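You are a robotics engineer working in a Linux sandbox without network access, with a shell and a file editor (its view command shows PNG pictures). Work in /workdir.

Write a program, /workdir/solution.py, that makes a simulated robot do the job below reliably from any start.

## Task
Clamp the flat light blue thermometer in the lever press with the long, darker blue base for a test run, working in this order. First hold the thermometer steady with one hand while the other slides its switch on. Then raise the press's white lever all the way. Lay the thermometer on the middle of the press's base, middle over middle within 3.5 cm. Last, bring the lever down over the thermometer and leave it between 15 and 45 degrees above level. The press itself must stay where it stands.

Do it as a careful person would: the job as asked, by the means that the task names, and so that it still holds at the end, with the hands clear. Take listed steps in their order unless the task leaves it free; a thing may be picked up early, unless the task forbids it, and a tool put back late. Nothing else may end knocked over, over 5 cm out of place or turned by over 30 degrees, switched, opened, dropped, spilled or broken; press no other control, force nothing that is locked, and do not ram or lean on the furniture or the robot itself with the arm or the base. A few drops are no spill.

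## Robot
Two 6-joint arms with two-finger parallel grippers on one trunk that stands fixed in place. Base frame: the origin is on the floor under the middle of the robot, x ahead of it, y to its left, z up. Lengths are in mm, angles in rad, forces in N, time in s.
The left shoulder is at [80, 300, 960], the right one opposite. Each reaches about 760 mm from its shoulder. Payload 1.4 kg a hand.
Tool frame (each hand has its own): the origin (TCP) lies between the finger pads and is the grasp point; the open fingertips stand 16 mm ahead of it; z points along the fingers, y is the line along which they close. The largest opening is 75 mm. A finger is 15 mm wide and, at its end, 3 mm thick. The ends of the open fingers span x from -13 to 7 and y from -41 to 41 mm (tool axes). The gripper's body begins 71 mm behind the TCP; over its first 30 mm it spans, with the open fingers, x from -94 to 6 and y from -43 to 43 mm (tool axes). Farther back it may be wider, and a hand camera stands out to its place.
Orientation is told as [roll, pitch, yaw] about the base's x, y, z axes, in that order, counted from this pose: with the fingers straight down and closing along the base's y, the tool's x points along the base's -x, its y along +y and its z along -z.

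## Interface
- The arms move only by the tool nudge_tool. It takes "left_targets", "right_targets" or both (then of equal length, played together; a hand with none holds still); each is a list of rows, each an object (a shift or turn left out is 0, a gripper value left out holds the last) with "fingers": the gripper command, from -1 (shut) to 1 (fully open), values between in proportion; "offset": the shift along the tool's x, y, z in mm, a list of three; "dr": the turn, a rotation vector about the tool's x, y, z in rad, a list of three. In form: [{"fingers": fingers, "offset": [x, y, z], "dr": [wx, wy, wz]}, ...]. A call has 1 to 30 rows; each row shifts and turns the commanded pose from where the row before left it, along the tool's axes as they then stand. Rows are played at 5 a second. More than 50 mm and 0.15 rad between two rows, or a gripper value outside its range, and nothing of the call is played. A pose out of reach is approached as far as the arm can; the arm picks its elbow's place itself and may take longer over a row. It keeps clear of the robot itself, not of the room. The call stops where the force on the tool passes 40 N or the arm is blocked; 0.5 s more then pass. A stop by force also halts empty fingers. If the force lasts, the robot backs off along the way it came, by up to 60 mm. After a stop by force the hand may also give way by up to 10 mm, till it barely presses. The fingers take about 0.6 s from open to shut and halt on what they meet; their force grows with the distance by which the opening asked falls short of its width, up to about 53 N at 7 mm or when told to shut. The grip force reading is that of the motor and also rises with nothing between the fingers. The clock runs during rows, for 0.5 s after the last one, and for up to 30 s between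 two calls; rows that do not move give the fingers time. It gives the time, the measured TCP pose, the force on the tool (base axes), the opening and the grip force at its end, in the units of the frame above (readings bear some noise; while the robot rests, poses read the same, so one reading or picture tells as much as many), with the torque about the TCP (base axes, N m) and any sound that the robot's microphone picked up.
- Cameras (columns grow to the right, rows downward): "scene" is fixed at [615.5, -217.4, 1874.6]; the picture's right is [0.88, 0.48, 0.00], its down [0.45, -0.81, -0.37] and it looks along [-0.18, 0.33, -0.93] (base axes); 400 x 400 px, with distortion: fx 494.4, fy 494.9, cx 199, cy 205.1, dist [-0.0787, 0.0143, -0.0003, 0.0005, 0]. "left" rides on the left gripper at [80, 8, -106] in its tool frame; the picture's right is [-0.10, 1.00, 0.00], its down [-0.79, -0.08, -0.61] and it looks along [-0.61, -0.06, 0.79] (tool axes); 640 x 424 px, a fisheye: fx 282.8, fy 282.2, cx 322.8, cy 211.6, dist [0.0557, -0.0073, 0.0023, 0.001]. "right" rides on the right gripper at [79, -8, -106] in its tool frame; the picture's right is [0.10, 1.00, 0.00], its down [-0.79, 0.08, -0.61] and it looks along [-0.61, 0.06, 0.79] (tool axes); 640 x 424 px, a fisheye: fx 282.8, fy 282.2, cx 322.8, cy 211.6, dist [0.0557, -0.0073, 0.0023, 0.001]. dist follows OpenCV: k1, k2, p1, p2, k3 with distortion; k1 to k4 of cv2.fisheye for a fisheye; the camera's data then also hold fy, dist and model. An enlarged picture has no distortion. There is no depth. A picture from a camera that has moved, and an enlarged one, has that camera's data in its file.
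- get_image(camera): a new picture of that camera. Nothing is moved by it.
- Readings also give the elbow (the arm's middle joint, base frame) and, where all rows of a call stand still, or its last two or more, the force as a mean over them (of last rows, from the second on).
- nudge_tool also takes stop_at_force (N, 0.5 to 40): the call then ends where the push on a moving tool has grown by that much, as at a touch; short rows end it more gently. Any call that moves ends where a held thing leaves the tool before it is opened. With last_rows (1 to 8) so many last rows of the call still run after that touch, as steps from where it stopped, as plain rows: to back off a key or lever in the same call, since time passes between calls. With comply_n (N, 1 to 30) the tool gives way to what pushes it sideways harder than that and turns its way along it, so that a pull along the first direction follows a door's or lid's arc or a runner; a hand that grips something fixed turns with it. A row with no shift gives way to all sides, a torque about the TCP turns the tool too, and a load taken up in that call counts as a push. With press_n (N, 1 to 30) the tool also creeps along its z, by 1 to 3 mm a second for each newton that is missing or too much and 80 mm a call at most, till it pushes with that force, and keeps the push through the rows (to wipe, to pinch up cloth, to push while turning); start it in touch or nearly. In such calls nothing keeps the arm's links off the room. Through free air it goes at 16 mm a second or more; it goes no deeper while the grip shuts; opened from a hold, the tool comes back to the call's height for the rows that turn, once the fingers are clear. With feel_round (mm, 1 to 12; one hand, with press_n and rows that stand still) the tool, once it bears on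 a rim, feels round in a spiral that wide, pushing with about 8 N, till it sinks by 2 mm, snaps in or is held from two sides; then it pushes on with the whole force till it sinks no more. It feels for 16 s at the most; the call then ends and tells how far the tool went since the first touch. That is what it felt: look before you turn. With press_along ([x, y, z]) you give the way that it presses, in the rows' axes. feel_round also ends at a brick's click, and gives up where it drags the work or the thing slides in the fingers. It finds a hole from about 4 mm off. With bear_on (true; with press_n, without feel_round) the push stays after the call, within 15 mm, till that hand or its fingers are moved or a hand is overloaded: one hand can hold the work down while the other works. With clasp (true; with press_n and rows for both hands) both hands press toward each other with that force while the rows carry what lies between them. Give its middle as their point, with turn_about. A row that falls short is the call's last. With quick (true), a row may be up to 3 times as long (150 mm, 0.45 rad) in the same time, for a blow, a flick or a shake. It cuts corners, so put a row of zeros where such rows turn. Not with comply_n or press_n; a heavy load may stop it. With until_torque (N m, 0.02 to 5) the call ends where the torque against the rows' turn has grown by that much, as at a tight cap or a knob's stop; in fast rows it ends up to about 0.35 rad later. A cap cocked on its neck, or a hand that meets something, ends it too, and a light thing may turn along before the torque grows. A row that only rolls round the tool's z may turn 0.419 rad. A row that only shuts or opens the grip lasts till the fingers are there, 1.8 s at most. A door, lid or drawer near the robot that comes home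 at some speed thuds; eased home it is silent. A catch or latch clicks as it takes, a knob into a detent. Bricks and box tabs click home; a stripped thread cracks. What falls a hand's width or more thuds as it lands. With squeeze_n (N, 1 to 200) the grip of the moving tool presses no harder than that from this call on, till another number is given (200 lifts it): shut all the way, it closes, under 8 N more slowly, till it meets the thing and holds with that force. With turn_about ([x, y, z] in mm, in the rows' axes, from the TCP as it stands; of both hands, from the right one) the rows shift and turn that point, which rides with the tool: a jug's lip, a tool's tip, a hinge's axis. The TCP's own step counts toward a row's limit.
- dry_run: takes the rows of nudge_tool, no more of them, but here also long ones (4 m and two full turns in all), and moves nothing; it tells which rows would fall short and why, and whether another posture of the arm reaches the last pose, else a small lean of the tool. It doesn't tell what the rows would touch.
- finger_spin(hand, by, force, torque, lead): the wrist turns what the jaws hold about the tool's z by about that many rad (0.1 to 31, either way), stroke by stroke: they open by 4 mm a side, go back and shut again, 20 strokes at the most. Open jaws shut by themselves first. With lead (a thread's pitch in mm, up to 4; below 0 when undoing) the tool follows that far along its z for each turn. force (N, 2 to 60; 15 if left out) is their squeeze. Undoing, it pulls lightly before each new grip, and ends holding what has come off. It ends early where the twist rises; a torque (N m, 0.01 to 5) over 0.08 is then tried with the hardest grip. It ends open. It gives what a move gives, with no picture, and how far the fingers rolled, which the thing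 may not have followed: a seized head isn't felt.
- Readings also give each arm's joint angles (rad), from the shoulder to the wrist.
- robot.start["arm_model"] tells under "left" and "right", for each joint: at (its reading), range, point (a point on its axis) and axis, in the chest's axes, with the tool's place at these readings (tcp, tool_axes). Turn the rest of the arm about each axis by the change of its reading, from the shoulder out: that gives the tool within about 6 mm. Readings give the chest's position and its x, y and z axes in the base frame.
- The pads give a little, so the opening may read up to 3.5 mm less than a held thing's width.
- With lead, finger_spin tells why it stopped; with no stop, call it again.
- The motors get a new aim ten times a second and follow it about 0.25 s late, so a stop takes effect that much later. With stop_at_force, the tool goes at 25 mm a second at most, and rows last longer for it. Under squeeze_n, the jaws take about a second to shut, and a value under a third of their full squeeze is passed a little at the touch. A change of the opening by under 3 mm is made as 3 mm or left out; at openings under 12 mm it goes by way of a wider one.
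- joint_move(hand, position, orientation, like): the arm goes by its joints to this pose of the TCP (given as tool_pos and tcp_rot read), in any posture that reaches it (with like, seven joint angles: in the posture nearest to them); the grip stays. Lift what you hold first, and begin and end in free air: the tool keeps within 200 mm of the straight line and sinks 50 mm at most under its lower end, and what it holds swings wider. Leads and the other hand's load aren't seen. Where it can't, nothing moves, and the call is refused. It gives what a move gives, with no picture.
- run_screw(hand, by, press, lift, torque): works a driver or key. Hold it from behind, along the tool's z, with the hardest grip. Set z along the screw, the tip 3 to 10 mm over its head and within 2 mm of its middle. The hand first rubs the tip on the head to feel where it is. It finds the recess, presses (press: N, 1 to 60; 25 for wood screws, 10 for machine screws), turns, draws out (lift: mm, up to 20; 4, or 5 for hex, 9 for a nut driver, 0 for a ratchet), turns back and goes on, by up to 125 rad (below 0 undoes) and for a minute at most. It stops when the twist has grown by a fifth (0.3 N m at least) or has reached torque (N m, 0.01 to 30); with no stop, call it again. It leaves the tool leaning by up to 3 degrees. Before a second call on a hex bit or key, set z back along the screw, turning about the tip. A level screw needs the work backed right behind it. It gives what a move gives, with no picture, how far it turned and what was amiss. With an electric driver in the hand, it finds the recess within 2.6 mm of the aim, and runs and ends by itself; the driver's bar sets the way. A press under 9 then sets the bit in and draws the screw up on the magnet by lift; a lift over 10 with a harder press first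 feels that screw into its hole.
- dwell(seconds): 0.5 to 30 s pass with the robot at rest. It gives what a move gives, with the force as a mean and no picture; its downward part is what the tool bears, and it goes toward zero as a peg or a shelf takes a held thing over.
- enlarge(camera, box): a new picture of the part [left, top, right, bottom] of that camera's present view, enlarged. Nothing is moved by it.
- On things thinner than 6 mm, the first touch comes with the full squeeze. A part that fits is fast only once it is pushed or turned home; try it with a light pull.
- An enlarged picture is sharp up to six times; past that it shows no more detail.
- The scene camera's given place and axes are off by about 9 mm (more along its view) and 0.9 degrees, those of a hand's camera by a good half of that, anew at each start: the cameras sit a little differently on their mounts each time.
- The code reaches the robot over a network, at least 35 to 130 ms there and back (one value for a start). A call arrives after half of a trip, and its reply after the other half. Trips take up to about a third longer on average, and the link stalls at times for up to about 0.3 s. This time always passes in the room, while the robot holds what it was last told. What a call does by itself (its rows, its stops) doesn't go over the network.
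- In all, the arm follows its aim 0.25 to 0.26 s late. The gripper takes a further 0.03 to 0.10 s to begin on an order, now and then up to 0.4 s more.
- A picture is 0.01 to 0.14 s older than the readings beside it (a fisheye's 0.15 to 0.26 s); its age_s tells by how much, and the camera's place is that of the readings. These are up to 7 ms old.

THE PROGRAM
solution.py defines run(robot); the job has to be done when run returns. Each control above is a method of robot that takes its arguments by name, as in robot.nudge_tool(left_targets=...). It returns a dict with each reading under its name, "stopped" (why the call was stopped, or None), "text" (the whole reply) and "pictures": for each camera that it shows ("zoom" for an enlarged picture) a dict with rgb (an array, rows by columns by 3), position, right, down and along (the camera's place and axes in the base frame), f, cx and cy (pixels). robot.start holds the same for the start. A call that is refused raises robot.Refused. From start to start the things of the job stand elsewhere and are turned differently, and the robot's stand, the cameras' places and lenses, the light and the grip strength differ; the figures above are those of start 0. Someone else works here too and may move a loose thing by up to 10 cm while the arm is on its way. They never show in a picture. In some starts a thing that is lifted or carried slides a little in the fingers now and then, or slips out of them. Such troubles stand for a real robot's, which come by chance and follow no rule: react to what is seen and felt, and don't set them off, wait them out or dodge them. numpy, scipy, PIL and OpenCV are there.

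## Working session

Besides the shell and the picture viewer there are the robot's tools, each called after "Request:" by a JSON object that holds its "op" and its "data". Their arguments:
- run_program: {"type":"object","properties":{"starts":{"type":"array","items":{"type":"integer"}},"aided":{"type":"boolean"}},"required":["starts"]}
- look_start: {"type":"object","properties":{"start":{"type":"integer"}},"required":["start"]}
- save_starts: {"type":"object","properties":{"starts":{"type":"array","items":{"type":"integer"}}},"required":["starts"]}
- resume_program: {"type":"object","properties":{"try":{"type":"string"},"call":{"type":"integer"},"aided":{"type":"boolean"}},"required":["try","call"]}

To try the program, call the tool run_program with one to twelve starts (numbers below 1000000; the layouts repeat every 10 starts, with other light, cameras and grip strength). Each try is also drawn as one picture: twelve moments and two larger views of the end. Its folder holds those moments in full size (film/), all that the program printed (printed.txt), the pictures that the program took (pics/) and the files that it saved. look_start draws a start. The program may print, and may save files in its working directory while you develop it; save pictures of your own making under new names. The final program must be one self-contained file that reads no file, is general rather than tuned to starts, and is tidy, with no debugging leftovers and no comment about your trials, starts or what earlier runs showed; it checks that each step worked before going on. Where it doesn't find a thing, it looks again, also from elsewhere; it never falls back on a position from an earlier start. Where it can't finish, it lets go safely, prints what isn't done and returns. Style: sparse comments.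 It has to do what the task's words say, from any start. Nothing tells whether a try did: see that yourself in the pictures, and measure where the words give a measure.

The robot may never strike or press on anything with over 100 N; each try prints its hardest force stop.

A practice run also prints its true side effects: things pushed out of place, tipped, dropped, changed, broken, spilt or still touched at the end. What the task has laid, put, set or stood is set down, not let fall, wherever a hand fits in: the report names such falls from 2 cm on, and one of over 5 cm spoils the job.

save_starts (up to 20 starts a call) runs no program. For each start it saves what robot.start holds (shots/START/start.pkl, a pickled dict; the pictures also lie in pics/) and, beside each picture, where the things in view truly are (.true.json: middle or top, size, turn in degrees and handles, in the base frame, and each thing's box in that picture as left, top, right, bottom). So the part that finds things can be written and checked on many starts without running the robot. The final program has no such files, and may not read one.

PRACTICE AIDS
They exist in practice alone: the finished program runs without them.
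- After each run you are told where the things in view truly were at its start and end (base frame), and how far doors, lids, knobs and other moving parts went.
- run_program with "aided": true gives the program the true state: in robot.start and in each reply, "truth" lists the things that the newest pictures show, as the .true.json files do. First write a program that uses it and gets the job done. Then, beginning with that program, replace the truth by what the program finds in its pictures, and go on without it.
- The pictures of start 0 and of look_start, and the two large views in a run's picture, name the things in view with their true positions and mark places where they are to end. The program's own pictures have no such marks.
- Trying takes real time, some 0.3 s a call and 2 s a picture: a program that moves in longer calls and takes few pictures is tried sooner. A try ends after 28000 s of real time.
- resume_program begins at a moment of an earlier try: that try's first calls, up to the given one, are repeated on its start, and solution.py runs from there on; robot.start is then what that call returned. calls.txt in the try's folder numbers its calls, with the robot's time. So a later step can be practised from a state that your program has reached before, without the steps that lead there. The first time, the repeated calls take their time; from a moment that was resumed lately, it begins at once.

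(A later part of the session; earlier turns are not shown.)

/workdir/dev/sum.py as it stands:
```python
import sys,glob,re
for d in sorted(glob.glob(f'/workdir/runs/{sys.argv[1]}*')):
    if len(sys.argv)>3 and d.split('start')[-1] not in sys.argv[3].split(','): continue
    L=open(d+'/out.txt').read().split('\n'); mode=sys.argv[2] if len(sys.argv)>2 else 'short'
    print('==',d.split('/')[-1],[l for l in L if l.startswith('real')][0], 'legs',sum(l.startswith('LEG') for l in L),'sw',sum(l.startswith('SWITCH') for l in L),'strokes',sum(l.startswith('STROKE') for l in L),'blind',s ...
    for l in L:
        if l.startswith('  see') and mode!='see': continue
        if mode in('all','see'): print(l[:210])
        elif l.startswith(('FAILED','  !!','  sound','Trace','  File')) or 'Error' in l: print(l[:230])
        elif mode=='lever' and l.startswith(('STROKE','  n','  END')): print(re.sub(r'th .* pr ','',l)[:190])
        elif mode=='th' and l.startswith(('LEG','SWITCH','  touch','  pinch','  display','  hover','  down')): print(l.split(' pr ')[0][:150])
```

```bash
cd /workdir && python dev/st.py 042 | cut -c1-135; python dev/sum.py 042 short | grep -v "^  sound" | cut -c1-170 | head -60
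```

```text
042/201 0>10r l27 h16 a2.7 s13 W17- sl0 at -53,-14 eff 17/17/29 to 10 tilt 1 d 0,0,1 [ .5 .2 -.8]  
042/201 10>40r l19 h16 a5.1 s6 W15- sl40 at -74,-1 eff 13/15/25 to 39 tilt 0 d -2,1,0 [ .9 .3 -.4]  
042/201 39>49r l20 h12 a3.2 s39 W15- sl40 at -70,-0 eff 13/14/22 to 50 tilt 0 d 1,-2,-1 [ 1. -.1 .2]  
042/201 50>80l l15 h22 a2.1 s30 W28+ sl0 at -68,-12 eff 12/13/12 to 80 tilt 0 d 0,0,0 [-.3 1. -. ] !! 
042/201 80>61l l15 h14 a1.8 s16 W32- sl22 at -49,-21 eff 10/10/16 to 61 tilt 0 d -1,0,1 [ . 1. -.]  
042/201 63>32r l17 h18 a2.6 s24 W16- sl33 at -74,-19 eff 14/15/21 to 33 tilt 0 d -0,-1,1 [.9 .1 .5]  
042/221 0>20r l26 h14 a2.4 s10 W17- sl25 at -56,-14 eff 16/16/29 to 20 tilt 1 d -1,2,1 [ .7 .2 -.7]  
042/221 20>40r l21 h14 a2.8 s25 W15- sl40 at -69,-7 eff 13/14/24 to 39 tilt 1 d 0,1,-1 [ 1. . -.]  
042/221 38>49r l15 h12 a3.8 s37 W15- sl40 at -57,1 eff 15/16/19 to 47 tilt 1 d -0,1,1 [.7 .2 .7]  
042/221 48>80l l15 h22 a2.1 s23 W28+ sl0 at -65,-5 eff 12/14/13 to 81 tilt 0 d 0,-1,0 [-.3 1. -. ]  
042/221 80>61l l15 h14 a1.8 s14 W32- sl22 at -51,25 eff 11/12/16 to 61 tilt 0 d 0,0,0 [ . 1. -.]  
042/221 62>32r l17 h18 a2.4 s24 W16- sl33 at -72,-19 eff 15/17/21 to 33 tilt 0 d 0,0,1 [.9 .1 .5]  
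042/265 0>10l l16 h14 a3.9 s19 W19- sl25 at -20,13 eff 17/17/19 to 10 tilt 0 d 0,-0,0 [ .5 -.6 -.6]  
042/265 12>22r l24 h16 a2.2 s1 W26- sl0 at -50,15 eff 16/17/26 to 22 tilt 0 d 0,1,0 [-.5 -.2 -.8]  
042/265 24>33r l20 h24 a3.1 s13 W26- sl25 FAILED the left hand did not get to the press 
042/265 23>33r l20 h24 a4.4 s17 W25- sl25 at -66,1 eff 15/16/22 to 32 tilt 0 d 0,1,0 [-.5 . -.9]  
042/265 34>80r l24 h14 a2.6 s2 W19+ sl0 at -74,8 eff 14/17/14 to 82 tilt 0 d 7,-3,-1 [-.3 -.5 -.8]  
042/265 80>70r l25 h20 a1.3 s15 W24+ sl33 at -56,19 eff 14/15/27 to 71 tilt 0 d -0,-1,0 [ .3 -.2 -.9]  
042/265 70>51r l21 h28 a1.2 s27 W25+ sl33 at -73,23 eff 13/15/23 to 52 tilt 0 d 0,-0,0 [ . -.3 -1. ]  
042/265 49>32r l23 h30 a1.1 s28 W21- sl22 at -57,15 eff 13/13/23 to 32 tilt 0 d 0,-0,0 [-.3 -.2 -.9]  
042/331 0>10r l27 h16 a2.6 s13 W17- sl0 at -53,-14 eff 21/22/29 to 14 tilt 1 d 2,2,1 [ .5 .2 -.8]  
042/331 14>42r l20 h14 a4.7 s18 W15- sl40 at -72,-10 eff 16/19/24 to 42 tilt 0 d -1,3,1 [ 1.  .1 -.2]  
042/331 43>80l l13 h20 a1.7 s5 W28+ sl0 at -42,-20 eff 14/15/14 to 82 tilt 0 d 0,0,0 [-.5 .9 -. ]  
042/331 79>60l l15 h14 a1.8 s9 W32- sl22 at -56,4 eff 13/14/16 to 61 tilt 0 d 0,0,0 [ . 1. -.]  
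042/331 62>52r l20 h18 a4.4 s26 W16- sl33 at -76,-19 eff 16/17/23 to 52 tilt 0 d 0,0,0 [ .5 -.  .9]  
042/331 52>32r l22 h30 a2.3 s47 W16- sl33 at -78,-22 eff 16/17/25 to 33 tilt 0 d 0,0,0 [ 1. -.1 .2]  
042/332 0>30r l19 h18 a3.0 s6 W20- sl25 at -53,6 eff 16/16/20 to 30 tilt 0 d -1,-0,0 [-.5 .2 -.8]  
042/332 29>80r l27 h16 a2.4 s1 W22+ sl0 at -77,14 eff 13/19/14 to 82 tilt 0 d 3,0,1 [-.3 . -1. ]  
042/332 80>51r l19 h18 a1.0 s44 W22+ sl33 at -59,13 eff 11/11/20 to 52 tilt 1 d -1,-1,-1 [-.3 . -1. ]  
042/332 53>32r l25 h20 a1.0 s21 W19- sl22 at -57,14 eff 12/14/24 to 33 tilt 0 d 0,-0,0 [-.3 . -1. ]  
042/335 0>10l l18 h16 a4.3 s5 W17- sl0 at -54,10 eff 18/18/19 to 12 tilt 0 d 2,-5,-1 [ .5 -.6 -.6]  
042/335 14>23r l24 h16 a2.1 s2 W26- sl0 at -49,13 eff 16/16/26 to 23 tilt 0 d 0,-0,0 [-.5 -.2 -.8]  
042/335 25>34r l18 h22 a2.9 s17 W25- sl25 at -51,1 eff 16/16/23 to 35 tilt 0 d 1,-0,0 [-.5 . -.9]  
042/335 36>80r l24 h14 a2.5 s10 W19+ sl0 at -76,13 eff 14/16/15 to 82 tilt 0 d 12,-3,1 [-.3 -.5 -.8]  e grip gave way 
042/335 80>61r l21 h20 a1.8 s3 W24+ sl33 at -56,21 eff 12/14/23 to 62 tilt 0 d 0,-0,0 [ .3 -.5 -.8]  
042/335 61>42r l21 h26 a1.1 s46 W24- sl33 at -73,20 eff 13/14/22 to 42 tilt 0 d -1,0,0 [ . -.3 -1. ]  
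042/341 0>10r l27 h16 a2.6 s13 W17- sl0 at -54,-13 eff 21/21/29 to 9 tilt 1 d 2,1,1 [ .5 .2 -.8]  
042/341 9>39r l19 h16 a4.8 s7 W15- sl40 at -70,2 eff 16/19/24 to 39 tilt 1 d -0,2,2 [ .9 .3 -.4]  
042/341 40>50r l20 h12 a3.2 s40 W15- sl40 at -67,2 eff 16/16/23 to 49 tilt 0 d 2,-1,-2 [ 1. -.1 .2]  
042/341 49>80l l15 h22 a2.1 s22 W28+ sl0 at -76,-14 eff 14/14/14 to 80 tilt 1 d 0,-1,0 [-.3 1. -. ]  
042/341 80>61l l15 h14 a1.8 s15 W32- sl22 at -48,23 eff 13/13/16 to 61 tilt 0 d 0,0,0 [ . 1. -.]  
042/341 61>51r l20 h18 a2.5 s42 W16- sl33 at -73,-18 eff 16/17/22 to 52 tilt 0 d 0,-1,0 [ .7 -.  .7]  
042/341 52>32r l20 h30 a2.6 s20 W16- sl33 at -72,-18 eff 16/17/22 to 33 tilt 0 d 0,0,0 [.9 .1 .5]  
042/343 0>10r l24 h26 a2.9 s12 W32- sl25 FAILED the holding hand found no footing on the ba
042/343 0>40r l18 h22 a6.9 s22 W32- sl25 FAILED the holding hand found no footing on the ba
042/343 0>10r l26 h26 a4.3 s16 W31- sl25 at -40,-9 eff 0/14/28 to -1 tilt 0 d 0,0,0 [ .3 -.7 -.7] !! ed at the lever 
042/343 1>20r l24 h26 a5.2 s13 W32- sl25 FAILED the holding hand found no footing on the ba
042/343 1>40r l23 h22 a7.2 s6 W32- sl25 at -55,-9 eff 14/16/26 to 34 tilt 0 d 0,0,0 [ .3 -.8 -.5] !! ed at the lever 
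042/343 39>80r l20 h18 a4.8 s17 W23+ sl0 at -76,-8 eff 10/12/11 to 81 tilt 0 d 2,-1,-1 [ . -1. -.]  
042/343 80>32r l15 h22 a3.5 s11 W28+ sl33 at -56,-10 eff 12/12/18 to 33 tilt 0 d 0,1,0 [ . -1. -.]  
042/344 0>10r l27 h18 a2.5 s20 W22+ sl25 at -36,-14 eff 13/14/29 to 9 tilt 0 d 0,0,0 [ .7 -.2 -.7]  
042/344 9>29r l24 h18 a2.9 s12 W19- sl25 at -53,-7 eff 13/15/28 to 30 tilt 0 d -1,0,0 [ 1.  . -.3]  
042/344 30>40l l28 h22 a2.2 s13 W25+ sl0 at -77,2 eff 11/11/29 to 40 tilt 0 d 0,0,0 [-.5 .2 -.8]  
042/344 39>80l l26 h20 a2.5 s2 W27+ sl0 at -55,2 eff 9/11/10 to 81 tilt 0 d 0,0,0 [ .  .5 -.9]  
042/344 80>32l l21 h14 a2.0 s40 W32- sl22 at -51,17 eff 9/9/22 to 32 tilt 0 d 0,0,0 [ .  .5 -.9]  
042/347 0>40r l20 h22 a5.2 s17 W32- sl25 at -40,-7 eff 13/13/24 to 39 tilt 0 d 0,0,0 [ .3 -.8 -.5]  
042/347 40>80r l19 h18 a2.7 s17 W24+ sl0 at -51,-20 eff 10/11/11 to 81 tilt 0 d 0,0,-1 [ . -1. -.]  
042/347 80>61r l21 h24 a2.4 s38 W27+ sl10 at 32,1 eff 11/11/24 to 62 tilt 0 d 0,0,0 [ . -1. -.]  
042/347 61>32r l15 h22 a1.6 s20 W20- sl33 at -76,2 eff 10/11/17 to 33 tilt 0 d 0,0,0 [ . -1. -.]  
== 042_start201 real 1636.17 cpu 154.75 legs 3 sw 1 strokes 6 blind 13 
  !! 240 ['stopped in row 9 (right hand): the held thing left the tool; the commanded pose is now the measured one']
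FAILED the thermometer slipped out of the fingers |T th 517 -173 891 y-153 t0 sw13.0 pr 571 192 910 y-64 t0 L79.9
== 042_start221 real 1684.76 cpu 151.59 legs 3 sw 1 strokes 6 blind 9 
== 042_start265 real 2114.69 cpu 237.81 legs 3 sw 1 strokes 8 blind 10 
FAILED the left hand did not get to the press |T th 500 -226 891 y-171 t0 sw13.0 pr 542 138 910 y104 t0 L22.8
== 042_start331 real 1689.03 cpu 149.63 legs 3 sw 1 strokes 6 blind 16 
== 042_start332 real 1527.14 cpu 177.07 legs 3 sw 1 strokes 4 blind 4 
== 042_start335 real 1936.65 cpu 202.13 legs 3 sw 1 strokes 6 blind 7 
FAILED the press or the grip gave way |T th 498 -228 891 y-173 t0 sw13.0 pr 546 155 910 y104 t0 L80.0
== 042_start341 real 1798.59 cpu 162.88 legs 3 sw 1 strokes 7 blind 7 
== 042_start343 real 2080.04 cpu 429.92 legs 3 sw 1 strokes 7 blind 5 
  !! 79 ['stopped in row 10 (right hand): the arm was blocked (hand on something outside); the commanded pose is now the measured one']
FAILED the holding hand found no footing on the base |T th 471 -226 891 y-173 t0 sw13.0 pr 554 36 910 y13 t0 L-0.0
  !! 94 ['stopped in row 10 (right hand): the arm was blocked (hand on something outside); the commanded pose is now the measured one']
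FAILED the holding hand found no footing on the base |T th 471 -226 891 y-173 t0 sw13.0 pr 554 37 910 y13 t0 L-0.0
  !! 132 ['stopped in row 2 (right hand): the arm was blocked; the commanded pose is now the measured one']
FAILED the arms were stopped at the lever |T th 471 -226 891 y-173 t0 sw13.0 pr 554 37 910 y13 t0 L0.3
  !! 153 ['stopped in row 10 (right hand): the arm was blocked (hand on something outside); the commanded pose is now the measured one']
FAILED the holding hand found no footing on the base |T th 471 -226 891 y-173 t0 sw13.0 pr 553 37 910 y13 t0 L0.2
  !! 196 ['stopped in row 3 (right hand): the arm was blocked; the commanded pose is now the measured one']
FAILED the arms were stopped at the lever |T th 471 -226 891 y-173 t0 sw13.0 pr 553 37 910 y13 t0 L38.6
== 042_start344 real 1677.18 cpu 248.97 legs 2 sw 1 strokes 5 blind 13 
== 042_start347 real 1496.49 cpu 222.26 legs 2 sw 1 strokes 4 blind 7 
```

```bash
cd /workdir && cat src/e_lever.py && ls runs | tail -15
```

```text
# ---------------------------------------------------------------- planning the lever

GRIP_RADIUS, LEVER_GAP, PRESS_WEIGHT, COUNTER_FRICTION, MOST_FORCE = 171, 46, 7, 0.22, 32
EFFORTS = np.arange(4, 31, 2.0)
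# slant: how far the force on the lever may be turned from its arc toward the vertical; spots: where the base is held
Style = namedtuple('Style', 'sign slant spots')
STYLES = [Style(1, 0, [-76, -66, -54, -40]), Style(1, rad(25), [-70, -56, -40, -24]), Style(1, rad(40), [-82, -70, -56]),
          Style(-1, rad(33), [-74, -58]), Style(-1, rad(22), [-58, -50]), Style(-1, rad(10), [31, 38])]
Stroke = namedtuple('Stroke', 'holder hold weight friction grip style end')


def strain(arm, q, lead):
    """Above 1, leading the joints by this much is more than the arm allows."""
    T, pts, axes = arm.chain(q)
    swing = (lead[..., None] * axes).sum(-2)
    way = (lead[..., None] * np.cross(axes, place(T)[..., None, :] - pts)).sum(-2)
    within = (arm.room(q + lead) > 0.03) & ((q + lead)[..., 2] > 0.25)
    return np.where(within, np.maximum(norm(way) / 230, norm(swing) / rad(36)), 9)


def lever_load(angle, style):
    """Grip point, and the force there for each newton along the arc."""
    L = lever_frame(angle)
    slant = np.clip(np.minimum(angle, 1.6 * (LEVER_UP - angle)) if style.sign > 0 else angle, 0, style.slant)
    return place(L @ shift(-GRIP_RADIUS)), style.sign * (L[..., :3, 2] - np.tan(slant)[..., None] * L[..., :3, 0])


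def answer(force, weight, friction):
    """The holding hand's force: down, and against the lever's level force as far as its friction allows."""
    return vec(-np.clip(0.8 * force[..., 0], -friction * weight, friction * weight), 0, -weight)


def stands(point, force, spot, brace):
    """Whether the press neither tips nor slides under the two hands' forces."""
    total = force + brace - PRESS_WEIGHT * EZ
    moment = np.cross(point, force) + np.cross(spot, brace)
    load = -total[..., 2]
    push = np.hypot(total[..., 0], moment[..., 2] / 100)
    return (np.abs(moment[..., 0]) < 30 * load) & (np.abs(moment[..., 1]) < 88 * load) & (push < COUNTER_FRICTION * load)


def fingertip(T):
    """The lowest point of the shut fingers, in the tool frame."""
    slope = -T[..., 2, 0]
    return vec(-3 + 8 * np.clip(slope / 0.15, -1, 1), 3 * np.clip(-T[..., 2, 1] / 0.15, -1, 1), 16)


def holds(body, side, angles, style):
    """Ways to hold the base down: pose, joint angles (at rest, bearing, bracing), weight, friction, efforts allowed, cost."""
    arm, press = body.arms[side], body.world.thing('press')
    x, y, towards, lean, spin = grid(style.spots, np.arange(-21, 22, 7), rad(np.arange(0, 360, 15)),
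                                     rad([10, 18, 25, 32, 38, 48, 54, 60]), rad([-115, -90, -60, -30, 0, 30, 60, 90, 115]))
    spot, R = vec(x, y, BASE_TOP), leaning(towards, lean, spin)
    T = pose(p=spot) @ R @ pose(p=-fingertip(R))
    q, ok = arm.solve(press @ T)
    keep = ok & (q[:, 2] > 0.5) & arm.solve(press @ T @ shift(z=-40))[1]
    T, q, spot, towards, lean, spin = (v[keep] for v in (T, q, spot, towards, lean, spin))
    friction = np.where(lean < rad(40), 0.55, 0.1)  # leaning further, the fingers touch with their smooth sides
    down, across = (arm.wind_up(q, f, carry(press, spot)) for f in (-EZ, -style.sign * press[:3, 0]))
    weight = np.zeros(len(q))
    for newtons in range(8, 33):
        worst = np.maximum(strain(arm, q, newtons * down), strain(arm, q, newtons * (down + friction[:, None] * across)))
        weight[(worst < 0.98) & (newtons * np.hypot(1, friction) < MOST_FORCE + 1)] = newtons
    effort, free = np.zeros((len(q), len(angles))), np.zeros(len(q), bool)
    hovering = arm.solve(shift(z=2) @ press @ T)[0]
    for k in np.argsort(angles):
        point, force = lever_load(angles[k], style)
        force = EFFORTS[:, None] * force
        able = stands(point, force, spot[:, None], answer(force, weight[:, None], friction[:, None]))
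        i = np.flatnonzero(~free & able.any(1))
        free[i] = body.room(side, hovering[i], 0, body.scene(angles[k])) > 0
        effort[:, k] = (able * EFFORTS).max(1) * free
    tight = np.zeros(len(q))
    tight[free] = 0.3 * np.maximum(10 - body.room(side, hovering[free], 0, {'thermometer': body.scene()['thermometer']}), 0)
    rank = effort.sum(1) / np.maximum((effort > 0).sum(1), 1) + 0.1 * weight - 0.5 * np.abs(q[:, 4]) - tight + body.whim(len(q))
    order = np.argsort(-rank)
    order = order[effort[order].max(1) > 0]
    kinds = vec(spot[:, 0], np.round(towards / rad(30)), np.round(spin / rad(60)), friction, np.minimum((effort == 0).sum(1), 2))
    best = order[np.sort(np.unique(kinds[order], axis=0, return_index=True)[1])][:350]
    T, q, weight, friction, effort, tight, down, across = (v[best] for v in (T, q, weight, friction, effort, tight, down, across))
    leads = weight[:, None, None] * np.stack([down, down + friction[:, None] * across], 1)
    return T, q[:, None] + (1 + FLEX) * np.pad(leads, ((0, 0), (1, 0), (0, 0))), weight, friction, effort, tight


def lever_grips(body, side, angles, style, needed):
    """Grips on the lever; at each angle their joint angles (at rest, pulling), effort allowed and awkwardness."""
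    arm, press = body.arms[side], body.world.thing('press')
    roll, pitch, flip = grid(rad(np.arange(-180, 180, 15)), rad(np.arange(-60, 91, 15)), [0, np.pi])
    G = shift(-GRIP_RADIUS) @ turn(x=roll) @ turn(y=-pitch) @ pose(DOWN) @ turn(z=flip) @ shift(5, 0, -1)
    T = press @ lever_frame(angles) @ G[:, None]
    q, ok = arm.solve(T)
    back, back_ok = arm.solve(T @ shift(z=-35))
    ok &= back_ok & (q[..., 2] > 0.5)
    for k, angle in enumerate(angles):
        i, scene = np.flatnonzero(ok[:, k]), body.scene(angle)
        ok[i, k] = np.minimum(body.room(side, q[i, k], LEVER_GAP, scene), body.room(side, back[i, k], LEVER_GAP, scene)) > 1
    G, T, q, roll, ok = (v[ok.any(1)] for v in (G, T, q, roll, ok))
    point, force = lever_load(angles, style)
    lead = arm.wind_up(q, force @ press[:3, :3].T, carry(press, point))
    rate = (arm.solve(press @ lever_frame(angles + 0.01 * style.sign) @ G[:, None])[0] - q) / 0.01
    drag = arm.drag(q, 14 * lead) * np.sign(rate)
    loss = dot(drag * STIFFNESS, rate) * 1000 / GRIP_RADIUS
    effort = np.max([newtons * (strain(arm, q, newtons * lead + 2 * drag) < 1) for newtons in EFFORTS], 0)
    effort = np.minimum(effort, MOST_FORCE / norm(force))
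    # A grip across the lever's corners rolls the press.
    twist = np.interp(np.abs(np.sin(roll)), [0, 0.26, 0.5, 0.87, 0.97, 1], [0, 0.2, 0.8, 3, 10, 1])
    awkward = 0.12 * loss + 6 * np.maximum(np.abs(q[..., 4]) - 1, 0) + (twist + 2 * body.whim(len(G)))[:, None]
    awkward += 2 * ~arm.solve(T @ shift(z=-65))[1]
    pulling = q + drag + (1 + FLEX) * np.minimum(effort, needed)[..., None] * lead
    return G, q, pulling, (effort - 0.15 * loss) * ok, awkward


def plan_stroke(body, start, end, needed):
    """The first of up to three strokes that take the lever from start to end with the most force in hand."""
    angles = np.linspace(start, end, max(2, int(np.ceil(abs(end - start) / rad(10.5))) + 1))
    options = {}
    for holder, style in [(side, style) for side in SIDES for style in STYLES if style.sign * (end - start) > 0]:
        lifter = OTHER[holder]
        G, ql, pulling, lifted, awkward = lever_grips(body, lifter, angles, style, needed)
        g, k = np.nonzero(lifted > 0)
        if not len(g):
            continue
        lifting = arm_balls(body.arms[lifter], ql[g, k], LEVER_GAP)
        aims = [coarse(body.arms[lifter], q[g, k], 20) for q in (ql, pulling)]
        jumps = np.abs(np.diff(ql, axis=1)).max(-1) > rad(45)
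        for H, qh, weight, friction, held, tight in zip(*holds(body, holder, angles, style)):
            space = np.full(lifted.shape, -1.0)
            # The robot also keeps the arms' aims apart, and these lie far beyond the hands.
            space[g, k] = np.min([apart(lifting, arm_balls(body.arms[holder], qh[0], 0))]
                                 + [apart(aim, coarse(body.arms[holder], q, 0)) for aim, q in zip(aims, qh[1:])], 0)
            power = np.minimum(lifted, 1.15 * held)
            value = np.minimum(power, needed) + np.minimum(power, 0.75 * needed) + 0.25 * np.minimum(held, needed + 5)
            value += 0.1 * lifted + 0.15 * np.minimum(space, 20) - awkward - tight
            value[(space < 0) | (power <= 0)] = -np.inf
            for i in range(len(angles)):
                for j in range(i + 1, len(angles)):
                    least = np.where(jumps[:, i:j].any(1), -np.inf, value[:, i:j + 1].min(1))
                    if least.max() > options.get((i, j), (-np.inf,))[0]:
                        options[i, j] = least.max(), Stroke(holder, H, weight, friction, G[least.argmax()], style, angles[j]), (lifted[least.argmax(), i:j + 1].min(), held[i:j + 1].min()), awkward[least.argmax(), i:j + 1].max(), space[least.argmax(), i:j + 1].min()
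    last = len(angles) - 1
    cuts = [(0, last)] + [(0, i, last) for i in range(1, last)]
    cuts += [(0, i, j, last) for i in range(1, last) for j in range(i + 1, last)]

    def worth(cut):
        values = [options.get(part, (-30,))[0] for part in zip(cut, cut[1:])]
        return min(values) + 0.2 * np.mean(values) - 2 * len(values) - 100 * (cut[:2] not in options)

    cut = max(cuts, key=worth)
    if cut[:2] not in options:
        raise Failed('the lever is out of reach for two hands')
    plan_stroke.info = ' '.join(f'[{deg(angles[j]):.0f}{o[1].holder[0]} l{o[2][0]:.0f} h{o[2][1]:.0f} a{o[3]:.1f} s{o[4]:.0f} W{o[1].weight:.0f}{"+" if o[1].friction > .3 else "-"} sl{deg(o[1].style.slant):.0f}]' if o else '[none]' for i, j in zip(cut, cut[1:]) for o in [options.get((i, j))])
    return options[cut[:2]][1]
040_start336
040_start337
040_start338
040_start339
041_start331
042_start201
042_start221
042_start265
042_start331
042_start332
042_start335
042_start341
042_start343
042_start344
042_start347
```

```bash
cd /workdir && cat runs/042_start343/printed.txt | cut -c1-260 | head -120
```

```text
(no output)
```

```bash
cd /workdir && ls runs/042_start343 runs/042_start343/* | head -60; cat src/g_job.py
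```

```text
runs/042_start343/calls.txt
runs/042_start343/film.png
runs/042_start343/log.pkl
runs/042_start343/out.txt
runs/042_start343/printed.txt
runs/042_start343/solution.py

runs/042_start343:
calls.txt
film
film.png
log.pkl
out.txt
pics
printed.txt
solution.py

runs/042_start343/film:
00_0s.png
01_7s.png
02_42s.png
03_72s.png
04_95s.png
05_118s.png
06_204s.png
07_271s.png
08_394s.png
09_488s.png
10_608s.png
11_725s.png

runs/042_start343/pics:
000_left.json
000_left.png
000_right.json
000_right.png
000_scene.json
000_scene.png
004_scene.json
004_scene.png
005_zoom.json
005_zoom.png
006_scene.json
006_scene.png
007_zoom.json
007_zoom.png
008_scene.json
008_scene.png
010_left.json
010_left.png
014_right.json
014_right.png
017_zoom.json
017_zoom.png
018_zoom.json
018_zoom.png
022_right.json
022_right.png
024_right.json
024_right.png


# ---------------------------------------------------------------- the job

class Job(Body):
    SIZE = {'press': 150, 'thermometer': 75}

    def __init__(self, robot):
        super().__init__(robot)
        self.effort = self.last_view = self.home = None
        self.slid, self.goes_here = False, 0

    # Finding things

    def middle(self, kind):
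        return place(self.world.thing(kind) @ shift(z=11 if kind == 'thermometer' else 25 + 40 * self.world.joint(kind)))

    def look(self, side, kind, radius=None, swing=rad(20)):
        w, loose = self.world, kind == 'thermometer' or radius is not None
        view = self.view(side, self.middle(kind), self.SIZE[kind])
        needed = 0.52 if kind == 'press' else 0.66 if side == 'scene' else 0.55
        seen = w.see(view, kind, radius or (130 if loose else 15), swing if loose else rad(4), needed)
        if seen and kind == 'thermometer':
            self.last_view = view
        return seen and (kind == 'thermometer' or not loose or w.see_lever(view))

    def inspect(self, side, kind, radius=None, swing=rad(20)):
        """Look at a thing with a hand's camera, from up to three places."""
        towards, lean, spin = grid(rad(np.arange(0, 360, 20)), rad([30, 45, 60]), rad([-90, -45, 0, 45, 90]))
        T = pose(p=self.middle(kind)) @ leaning(towards, lean, spin) @ shift(z=-130)
        q, ok = self.arms[side].solve(T)
        ok &= (self.room(side, q, 75, other=self.balls(OTHER[side])) > 25) & (q[:, 2] > 0.4)
        cost = norm(q - self.q(side)) - 0.01 * (T @ shift(80, 0, -106))[:, 2, 3]
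        seen = False
        for _ in range(3):
            if ok.any() and not seen:
                i = np.where(ok, cost, np.inf).argmin()
                self.travel(side, T[i])
                seen = self.look(side, kind, radius, swing)
                ok &= norm(q - q[i]) > 0.9
        self.park(side)
        return seen

    def places(self, kind):
        """The likeliest places of a thing in a new whole scene picture, then in the first one."""
        w = self.world
        for fresh in (True, False):
            w.x[THING[kind]] = [550, 0, 0, w.x[LEVER]] if kind == 'press' else [550, 0, 0, 0, 0, 0]
            view = self.view('scene') if fresh else self.first_view
            yield from [guess[THING[kind]] for guess in w.search(view, kind, w.x, 400, rad(np.arange(0, 360, 4)))]

    def locate(self, kind):
        """Find a thing from above or, failing that, with the hands' cameras."""
        w, swing = self.world, np.pi if kind == 'thermometer' else rad(20)
        for side in SIDES:
            self.park(side)
        tried = [w.x[THING[kind]]] if w.x[THING[kind]].any() else []
        if tried and self.look('scene', kind, 30, swing):
            return
        for guess in self.places(kind):
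            tried.append(guess)
            w.loosen(kind, guess)
            if self.look('scene', kind, 30, swing):
                return
        for guess in tried[:3]:
            w.loosen(kind, guess)
            for side in SIDES[::1 if guess[1] > 0 else -1]:
                if self.inspect(side, kind, 170, np.pi):
                    return
        w.loosen(kind, tried[0])
        raise Failed(f'the {kind} was not found')

    def survey(self):
        w, pictures = self.world, self.robot.start['pictures']
        for side in SIDES:
            w.see_fingers(View(pictures[side], side, self.arms[side], self.reading(side)), self.gap(side))
            raised = shift(10, 80 if side == 'left' else -80, 150) @ pose(p=place(self.tool(side))) @ leaning(0, rad(25))
            self.rest[side] = self.arms[side].solve(raised)[0]
        self.send({side: [self.arms[side].solve(shift(z=70) @ self.tool(side))[0], self.rest[side]] for side in SIDES})
        for kind in THING:
            self.locate(kind)
        self.bare = w.bare_counter(self.view('scene'))
        for side in SIDES:
            self.inspect(side, 'press', 35, rad(8))
        for kind in THING:
            self.locate(kind)
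        self.home = inv(self.overhead()) @ w.thing('press')
        corners = np.vstack([carry(w.thing('press'), vec(*grid([-100, 100], [-40, 40]), 0)),
                             carry(w.thing('thermometer'), vec(*grid([-55, 55], [-22, 22]), 0))])
        self.front, self.back = corners[:, 0].min(), corners[:, 0].max() + 15
        say('SURVEY', truth())

    def park(self, side):
        if norm(self.q(side) - self.rest[side]) > 0.15:
            self.travel(side, self.arms[side].tool(self.rest[side]), self.gap(side))
        if np.abs(self.aim[side] - self.reading(side)).max() > rad(1):
            self.adrift.add(side)
        self.restate(side)

    def let_go(self, side, gap=None, back=0, up=0):
        """Ease off, open and withdraw."""
        if np.abs(self.led(side) - self.q(side)).max() > rad(2):
            self.send({side: [self.q(side)]}, 0.6)
        self.restate(side)
        if gap:
            self.fingers(side, gap)
        self.line(side, shift(z=up) @ self.tool(side) @ shift(z=-back))

    # The thermometer

    def straddle(self, side, G, gap):
        """Bring the open fingers around the thermometer, looking for it at each stage of the way."""
        w, arm = self.world, self.arms[side]

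        def target():
            if np.isinf(reach(self, side, w.thing('thermometer')[None], (G[None], np.zeros(1)), gap, -3)[1]):
                raise Failed('the thermometer no longer lies as planned')
            return w.thing('thermometer') @ G

        def in_place(T, within):
            seen = self.look(side, 'thermometer')
            miss = inv(T) @ w.thing('thermometer') @ G
            return seen, norm(place(miss)) < within and norm(rotvec(miss)) < rad(within)

        far = shift(z=HOVER) @ target() @ shift(z=-45)
        q, ok = arm.solve(far)
        known = ok and self.room(side, q, gap, other=self.balls(OTHER[side])) > 5
        if known:
            self.travel(side, far, gap)
            known = self.look(side, 'thermometer')
        for _ in range(4):
            T = target()
            self.travel(side, shift(z=HOVER) @ T, gap)
            seen, still = in_place(T, 9)
            if not (seen or known):
                break
            if still:
                T = target()
                self.line(side, shift(z=HOVER / 2) @ T)
                self.line(side, T)
                self.settle(side, T)
                if in_place(T, 5)[1]:
                    say('  straddle', side, place(inv(w.thing('thermometer')) @ self.tool(side)) - place(G), rel(self, side, G))
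                    return
                self.let_go(side, up=HOVER)
            known = False
        raise Failed('the thermometer was not where the fingers went')

    def grasp(self, side, G):
        self.park(OTHER[side])
        self.straddle(side, G, BODY_GAP)
        self.fingers(side, 0, 30)
        say('  grasp', self.gap(side), truth())
        if not 38 < self.gap(side) < 47:
            raise Failed('the grip missed the thermometer')

    def bring(self, side, G, way):
        """Carry the thermometer along a way; tell the grip as it is then seen to be."""
        w = self.world
        carried = self.convey(side, way, THERMOMETER_WEIGHT) and self.gap(side) > 36
        w.put(self.tool(side) @ inv(G), carried)
        if not carried:
            self.fingers(side, 0, 30)
            if self.gap(side) < 36:
                raise Failed('the thermometer slipped out of the fingers')
            self.line(side, w.thing('thermometer') @ G, 0.15)
            raise Failed('the hand was held up with the thermometer')
        if not self.look(side, 'thermometer', 30):
            return G
        T, tool = w.thing('thermometer'), self.tool(side)
        return pose((turn(z=-heading(T)) @ tool)[:3, :3], place(inv(T) @ tool))

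    def move_thermometer(self, side, G, goal):
        w, arm = self.world, self.arms[side]
        say('LEG', side, show(G), place(goal), deg(heading(goal)))
        goal = inv(w.thing('press')) @ goal
        onto_base = goal[2, 3] > BASE_TOP / 2
        try:
            self.grasp(side, G)
            way = carry_way(self, side, G, w.thing('thermometer'), w.thing('press') @ goal)
            if way is None:
                raise Failed('no free way for the thermometer')
            if onto_base:  # stop short of the base and see how low the thermometer hangs
                points = carry(inv(w.thing('press')) @ arm.tool(way) @ inv(G), FOOTPRINT)
                brink = max((np.abs(points[..., :2]) < [135, 75]).all(-1).any(-1).argmax(), 1)
                G = self.bring(side, G, way[:brink])
                self.look(side, 'press')
                sag = w.top + goal[2, 3] + CARRY_HEIGHT + 11 - carry(w.thing('thermometer'), FOOTPRINT)[:, 2].min()
                say('  brink', brink, sag, show(G), truth())
                lifted, ok = arm.solve(shift(z=np.clip(sag - 5, 0, 18)) @ arm.tool(way[brink - 1:]))
                way = lifted if ok.all() else way[brink - 1:]
            G = self.bring(side, G, way)
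            say('  hover', self.gap(side), show(G), truth())
            if onto_base:
                self.look('scene', 'press', 30)
                self.look(side, 'press')
            T = w.thing('press') @ goal @ G
            if norm((place(T) - place(self.tool(side)))[:2]) > 10:
                self.settle(side, shift(z=CARRY_HEIGHT) @ T, 4)
            self.settle(side, shift(z=9) @ T)
            self.line(side, shift(z=-2) @ T, 0.15)
            w.put(w.thing('press') @ goal, True)
        finally:
            self.let_go(side, BODY_GAP, up=HOVER)
        if not self.look(side, 'thermometer'):
            self.locate('thermometer')
        say('  down', place(inv(w.thing('press') @ goal) @ w.thing('thermometer')), truth())

    def draw_near(self):
        """Slide the thermometer out of a place where no hand can take it squarely."""
        w, (side, G, way) = self.world, plan_draw(self)
        say('DRAW', side, show(G), G[:3, 1], way, truth())
        self.park(OTHER[side])
        try:
            self.straddle(side, G, 75)
            self.fingers(side, 0, 20)
            say('  grasp', self.gap(side), truth())
            if self.gap(side) < 38:
                raise Failed('the grip missed the thermometer')
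            self.line(side, pose(p=way + 3 * EZ) @ self.tool(side), 0.25)
            w.put(pose(p=way) @ w.thing('thermometer'))
            say('  drawn', self.gap(side), truth())
        finally:
            self.let_go(side, 75, up=HOVER)
        self.locate('thermometer')

    def slide_switch(self, holder, H, P):
        """One hand holds the far end; the other pinches the switch toward the body's side."""
        w, side = self.world, OTHER[holder]
        say('SWITCH', holder, show(H), show(P))
        try:
            self.grasp(holder, H)
            try:
                self.straddle(side, P, PINCH_GAP)
                self.fingers(side, 0, 3)
                say('  touch', self.gap(side), truth())
                along = pose(p=-0.4 * SWITCH_WAY * w.thing('thermometer')[:3, 1]) @ self.tool(side)
                for force in (24, 36, 50):
                    self.send({side: [self.arms[side].solve(along)[0]]}, gaps={side: 0}, rest=9, squeeze_n=force)
                    say('  pinch', force, self.gap(side), truth(self, side))
                    if self.gap(side) < 29.5:
                        break
                self.slid = self.gap(side) < 33
            finally:
                self.let_go(side, PINCH_GAP, up=HOVER)
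            self.park(side)
        finally:
            self.let_go(holder, BODY_GAP, up=HOVER)
        self.locate('thermometer')
        say('  display', w.display_contrast(self.last_view), truth())

    def is_on(self):
        if self.slid and self.world.display_contrast(self.last_view) > 0.25:
            self.world.switch = SWITCH_WAY
        return self.world.switch > 0

    def switch_on(self):
        leg, grips = plan_switch(self, 2 * self.goes_here)
        self.goes_here = 0 if leg else self.goes_here + 1
        if leg:
            self.move_thermometer(*leg)
        elif grips:
            self.slide_switch(*grips)
        else:
            self.draw_near()

    def is_laid(self, within=26):
        T = inv(self.world.thing('press')) @ self.world.thing('thermometer')
        return norm(place(T @ shift(z=11))[:2]) < within and abs(T[2, 3] - BASE_TOP - 2) < 9 and T[2, 2] > np.cos(rad(14))

    def lay(self):
        leg = plan_leg(self, *beds(self))
        if leg:
            self.move_thermometer(*leg)
        else:
            self.draw_near()
        for kind in THING:
            self.locate(kind)

    # The lever

    def approach(self, side, local, gap, free_standing=False):
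        """Bring the hand to a pose on the press, looking as it comes nearer."""
        w, arm, seen = self.world, self.arms[side], False
        for back in (65, 30):
            T = w.thing('press') @ local @ shift(z=-back)
            q, ok = arm.solve(T)
            if back == 30 or ok and self.room(side, q, gap, other=self.balls(OTHER[side])) > 0:
                self.travel(side, T, gap)
                seen |= self.look(side, 'press')
        say('  approach', side, seen)
        if free_standing and not seen:
            raise Failed('the holding hand did not see the press')
        T = w.thing('press') @ local
        if not (self.line(side, T) and self.settle(side, T)):
            say('  miss', place(inv(w.thing('press')) @ self.tool(side)) - place(local), deg(self.led(side) - self.q(side)))
            raise Failed(f'the {side} hand did not get to the press')

    def push(self, side, q, force, at):
        return q + (1 + FLEX) * self.arms[side].wind_up(q, force, at)

    def tip(self, side):
        T = self.tool(side)
        return carry(T, fingertip(T)[None])[0]

    def hold_down(self, side, H, weight):
        """Rest the shut fingers on the base and bear on it."""
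        self.approach(side, shift(z=3) @ H, 0, True)
        self.line(side, shift(z=-8) @ self.tool(side), 0.2)
        touch = self.tip(side)
        bears = self.send({side: [self.push(side, self.q(side), -weight * EZ, touch)]}, 0.6)
        say('  hold', carry(inv(self.world.thing('press')), np.array([touch, self.tip(side)])).ravel(), self.state[side + '_ft_force'], truth())
        if not bears or self.tip(side)[2] < self.world.top + 6 or norm(self.tip(side) - touch) > 14:
            raise Failed('the holding hand found no footing on the base')

    def footing(self, side):
        """Where on the base the holding hand's camera sees its fingers."""
        w = self.world
        known = w.x.copy(), w.P.copy()
        w.P[THING['press'], THING['press']] += np.square([7, 7, 0.04, 0.08])
        self.look(side, 'press')
        seat = carry(inv(w.thing('press')), self.tip(side)[None])[0]
        w.x, w.P = known
        return seat

    def lead_lever(self, plan):
        """Take the gripped lever round in small steps, with the force it needs and the holding hand's answer."""
        w, holder, lifter, sign = self.world, plan.holder, OTHER[plan.holder], plan.style.sign
        press, angle = w.thing('press'), w.joint('press')
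        axes, arm, efforts = press[:3, :3], self.arms[lifter], np.arange(0, 29, 0.25)
        G = inv(press @ lever_frame(angle)) @ self.tool(lifter)
        held, spot, watched = self.q(holder), self.tip(holder), sign > 0 and plan.friction > 0.3
        seat = self.footing(holder) if watched else carry(inv(press), spot[None])[0]
        effort, lead, stuck, extra = max((self.effort or 0) - 6, 2), rad(1.5), 0, 5
        try:
            for _ in range(120):
                ahead = angle + sign * lead
                point, force = lever_load(ahead, plan.style)
                q, now = arm.solve(press @ lever_frame(np.array([ahead, angle])) @ G)[0]
                wound = efforts[:, None] * (self.push(lifter, q, axes @ force, carry(press, point[None])[0]) - q)
                pulls = q + wound + arm.drag(q, wound) * np.clip((q - now) / rad(0.4), -1, 1)
                braces = self.push(holder, held, answer(efforts[:, None] * force, plan.weight, plan.friction) @ axes.T, spot)
                allowed = (strain(arm, now, pulls - now) < 1.05) & (efforts * norm(force) < MOST_FORCE)
                allowed &= apart(coarse(arm, pulls, 20), coarse(self.arms[holder], braces, 0)) > -6
                near_stop = sign > 0 and angle > LEVER_UP - rad(6)
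                if near_stop:
                    allowed &= efforts < (self.effort or 15) + extra
                most = efforts[np.logical_and.accumulate(allowed)].max(initial=0)
                effort = min(effort, most)
                if not self.send({holder: [braces[round(4 * effort)]], lifter: [pulls[round(4 * effort)]]}, 0.2):
                    raise Failed('the arms were stopped at the lever')
                drift = (self.tip(holder) - spot) @ axes
                p = carry(inv(press), place(self.tool(lifter))[None])[0] - drift * [sign * drift[0] > 0, 1, 0] - HINGE
                was, angle = angle, np.arctan2(p[2], -p[0]) - np.arctan2(G[2, 3], -G[0, 3])
                w.x[LEVER] = angle
                astray = carry(inv(lever_frame(angle)), (p + HINGE)[None])[0] - place(G)
                gain = deg(sign * (angle - was))
                # To the arms, a sliding press feels like a turning lever.
                safe = stands(point, 1.3 * effort * force, seat, answer(1.3 * effort * force, plan.weight, plan.friction))
                slip = (seat - self.footing(holder))[0] if watched and angle > rad(35) and gain > 0.5 and not safe else 0
                say(step(self, lifter, effort, most, angle, astray, drift, press, G, [slip]))
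                if norm(drift[:2]) > 8 or abs(drift[2]) > 7 or norm(astray) > 15 or 9 < slip < 21 or self.gap(lifter) < 8:
                    raise Failed('the press or the grip gave way')
                stuck = stuck + 1 if gain < 0.5 else 0
                if gain > 1.5:
                    self.effort, extra = effort, 1.5
                elif stuck and effort > (self.effort or 12) and not near_stop:
                    self.effort = effort
                if sign * (plan.end - angle) < rad(1.5 if plan.end < LEVER_UP - 0.01 else -1.5):
                    return
                if stuck > (1 if near_stop else 3) and effort >= most:
                    if near_stop:
                        return
                    raise Failed('the lever did not give')
                # Whatever gives way, a soft arm follows it far: so the force grows slowly.
                notch = min(2, 12 / norm(place(arm.tool(q + wound[4]) - arm.tool(q))))
                effort = max(effort + notch * (1 if stuck else np.clip((deg(lead) - gain - 0.5) / 2, -1, 0.75)), 0)
                lead = rad(np.clip(min(gain + 1.2, deg(sign * (plan.end - angle))), 1.5, 2.5 if slip > 3 else 4))
        finally:
            say(flush())
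            self.send({holder: [self.push(holder, self.q(holder), -0.5 * plan.weight * EZ, spot)], lifter: [self.q(lifter)]}, 0.5)

    def withdraw(self, side, gap, up):
        """Let go of the press and back off as far as there is room."""
        arm, backs = self.arms[side], np.arange(65, 30, -10)
        q, ok = arm.solve(shift(z=up) @ self.tool(side) @ shift(z=-backs))
        ok &= self.room(side, q, gap or 0, other=self.balls(OTHER[side])) > -5
        self.let_go(side, gap, backs[ok].max(initial=35), up)

    def put_back(self):
        """If the press has slid, drag it back with fingers that bear on its base."""
        w = self.world
        centre, way = carry(self.overhead() @ self.home - w.thing('press'), vec([0, -60], 0, 0)) * [1, 1, 0]
        if not (norm(centre) > 11 and 9 < norm(way) < 60):
            return
        style = Style(-np.sign(dot(way, w.thing('press')[:3, 0])), 0, [-66, -54])
        options = [(min(weight, 20) - tight - 0.1 * abs(H[1, 3]), min(weight, 20), side, H) for side in SIDES
                   for H, _, weight, friction, _, tight in zip(*holds(self, side, [w.joint('press')], style)) if friction > 0.3]
        if not options:
            return
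        _, weight, side, H = max(options, key=lambda option: option[0])
        say('PUT BACK', way, side, weight, truth())
        try:
            self.hold_down(side, H, weight)
            T, start, along, gone, pull = self.tool(side), self.tip(side), unit(way), 0, 0.25
            while pull < 0.6 and gone < min(norm(way), 24) - 4:
                q = self.arms[side].solve(pose(p=(gone + 3) * along) @ T)[0]
                if not self.send({side: [self.push(side, q, weight * (pull * along - EZ), start + gone * along)]}, 0.3):
                    break
                gone, before = dot(self.tip(side) - start, along), gone
                pull += 0.003 if gone > before + 1.5 else 0.03
                say('  drag', pull, gone, truth())
        finally:
            self.withdraw(side, None, 8)
        self.locate('press')
        self.look('scene', 'thermometer', 30)
        say('  BACK', place(self.overhead() @ self.home) - place(w.thing('press')), truth())

    def stroke(self, goal):
        w = self.world
        for side in SIDES:
            self.park(side)
        self.put_back()
        plan = plan_stroke(self, w.joint('press'), goal, 20 if self.effort is None else self.effort + 6)
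        lifter = OTHER[plan.holder]
        say('STROKE', deg(w.joint('press')), plan_stroke.info, 'gz', plan.grip[:3, 2], 'hz', plan.hold[:3, 2])
        try:
            self.hold_down(plan.holder, plan.hold, plan.weight)
            try:
                self.approach(lifter, lever_frame(w.joint('press')) @ plan.grip, LEVER_GAP)
                self.fingers(lifter, 0, (18 + 12 * abs(plan.grip[1, 1])) / np.cos(plan.style.slant))
                say('  grip', self.gap(lifter), truth())
                if not 9 < self.gap(lifter) < 27:
                    raise Failed('the grip missed the lever')
                self.lead_lever(plan)
            finally:
                self.withdraw(lifter, LEVER_GAP, 0)
                w.P[THING['press'], THING['press']] += np.square([5, 5, 0.05, 0.06])
                self.look(plan.holder, 'press')
                self.park(lifter)
        finally:
            self.withdraw(plan.holder, None, 8)
        self.locate('press')
        self.look('scene', 'thermometer', 30)
        say('  END', deg(w.joint('press')), truth())

    def is_raised(self):
        return self.world.joint('press') > LEVER_UP - rad(2.5)

    def is_lowered(self):
        return rad(21) < self.world.joint('press') < rad(40)

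    # The whole

    def until(self, done, attempt, tries=12):
        """Work at a step till it is seen to be done; after a failure, find both things anew."""
        trouble, lost = 'it made no headway', False
        for left in range(tries, -1, -1):
            try:
                for kind in THING if lost else ():
                    self.locate(kind)
                lost = False
                if done():
                    self.setbacks = 0
                    return
                if left:
                    attempt()
            except (Failed, self.robot.Refused) as failure:
                trouble, lost = failure, True
                say('FAILED', failure, truth())
                self.setbacks += 1
        raise Failed(trouble)


def run(robot):
    job = Job(robot)
    steps = [('switching the thermometer on', job.is_on, job.switch_on),
             ('raising the lever', job.is_raised, lambda: job.stroke(LEVER_UP)),
             ('laying the thermometer on the base', job.is_laid, job.lay),
             ('lowering the lever', job.is_lowered, lambda: job.stroke(rad(32)))]
    to_do = steps[:]
    try:
        job.survey()
        for _ in range(2):
            while to_do:
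                job.until(*to_do[0][1:])
                to_do.pop(0)
            to_do = steps[1:]
            job.locate('thermometer')
            if job.is_laid(33):
                say('FINAL', truth())
                return
        raise Failed('the thermometer has left the middle of the base')
    except (Failed, robot.Refused) as failure:
        print(f"Not done: {', '.join(name for name, _, _ in to_do)} ({failure}).")
    say('FINAL', truth())
```

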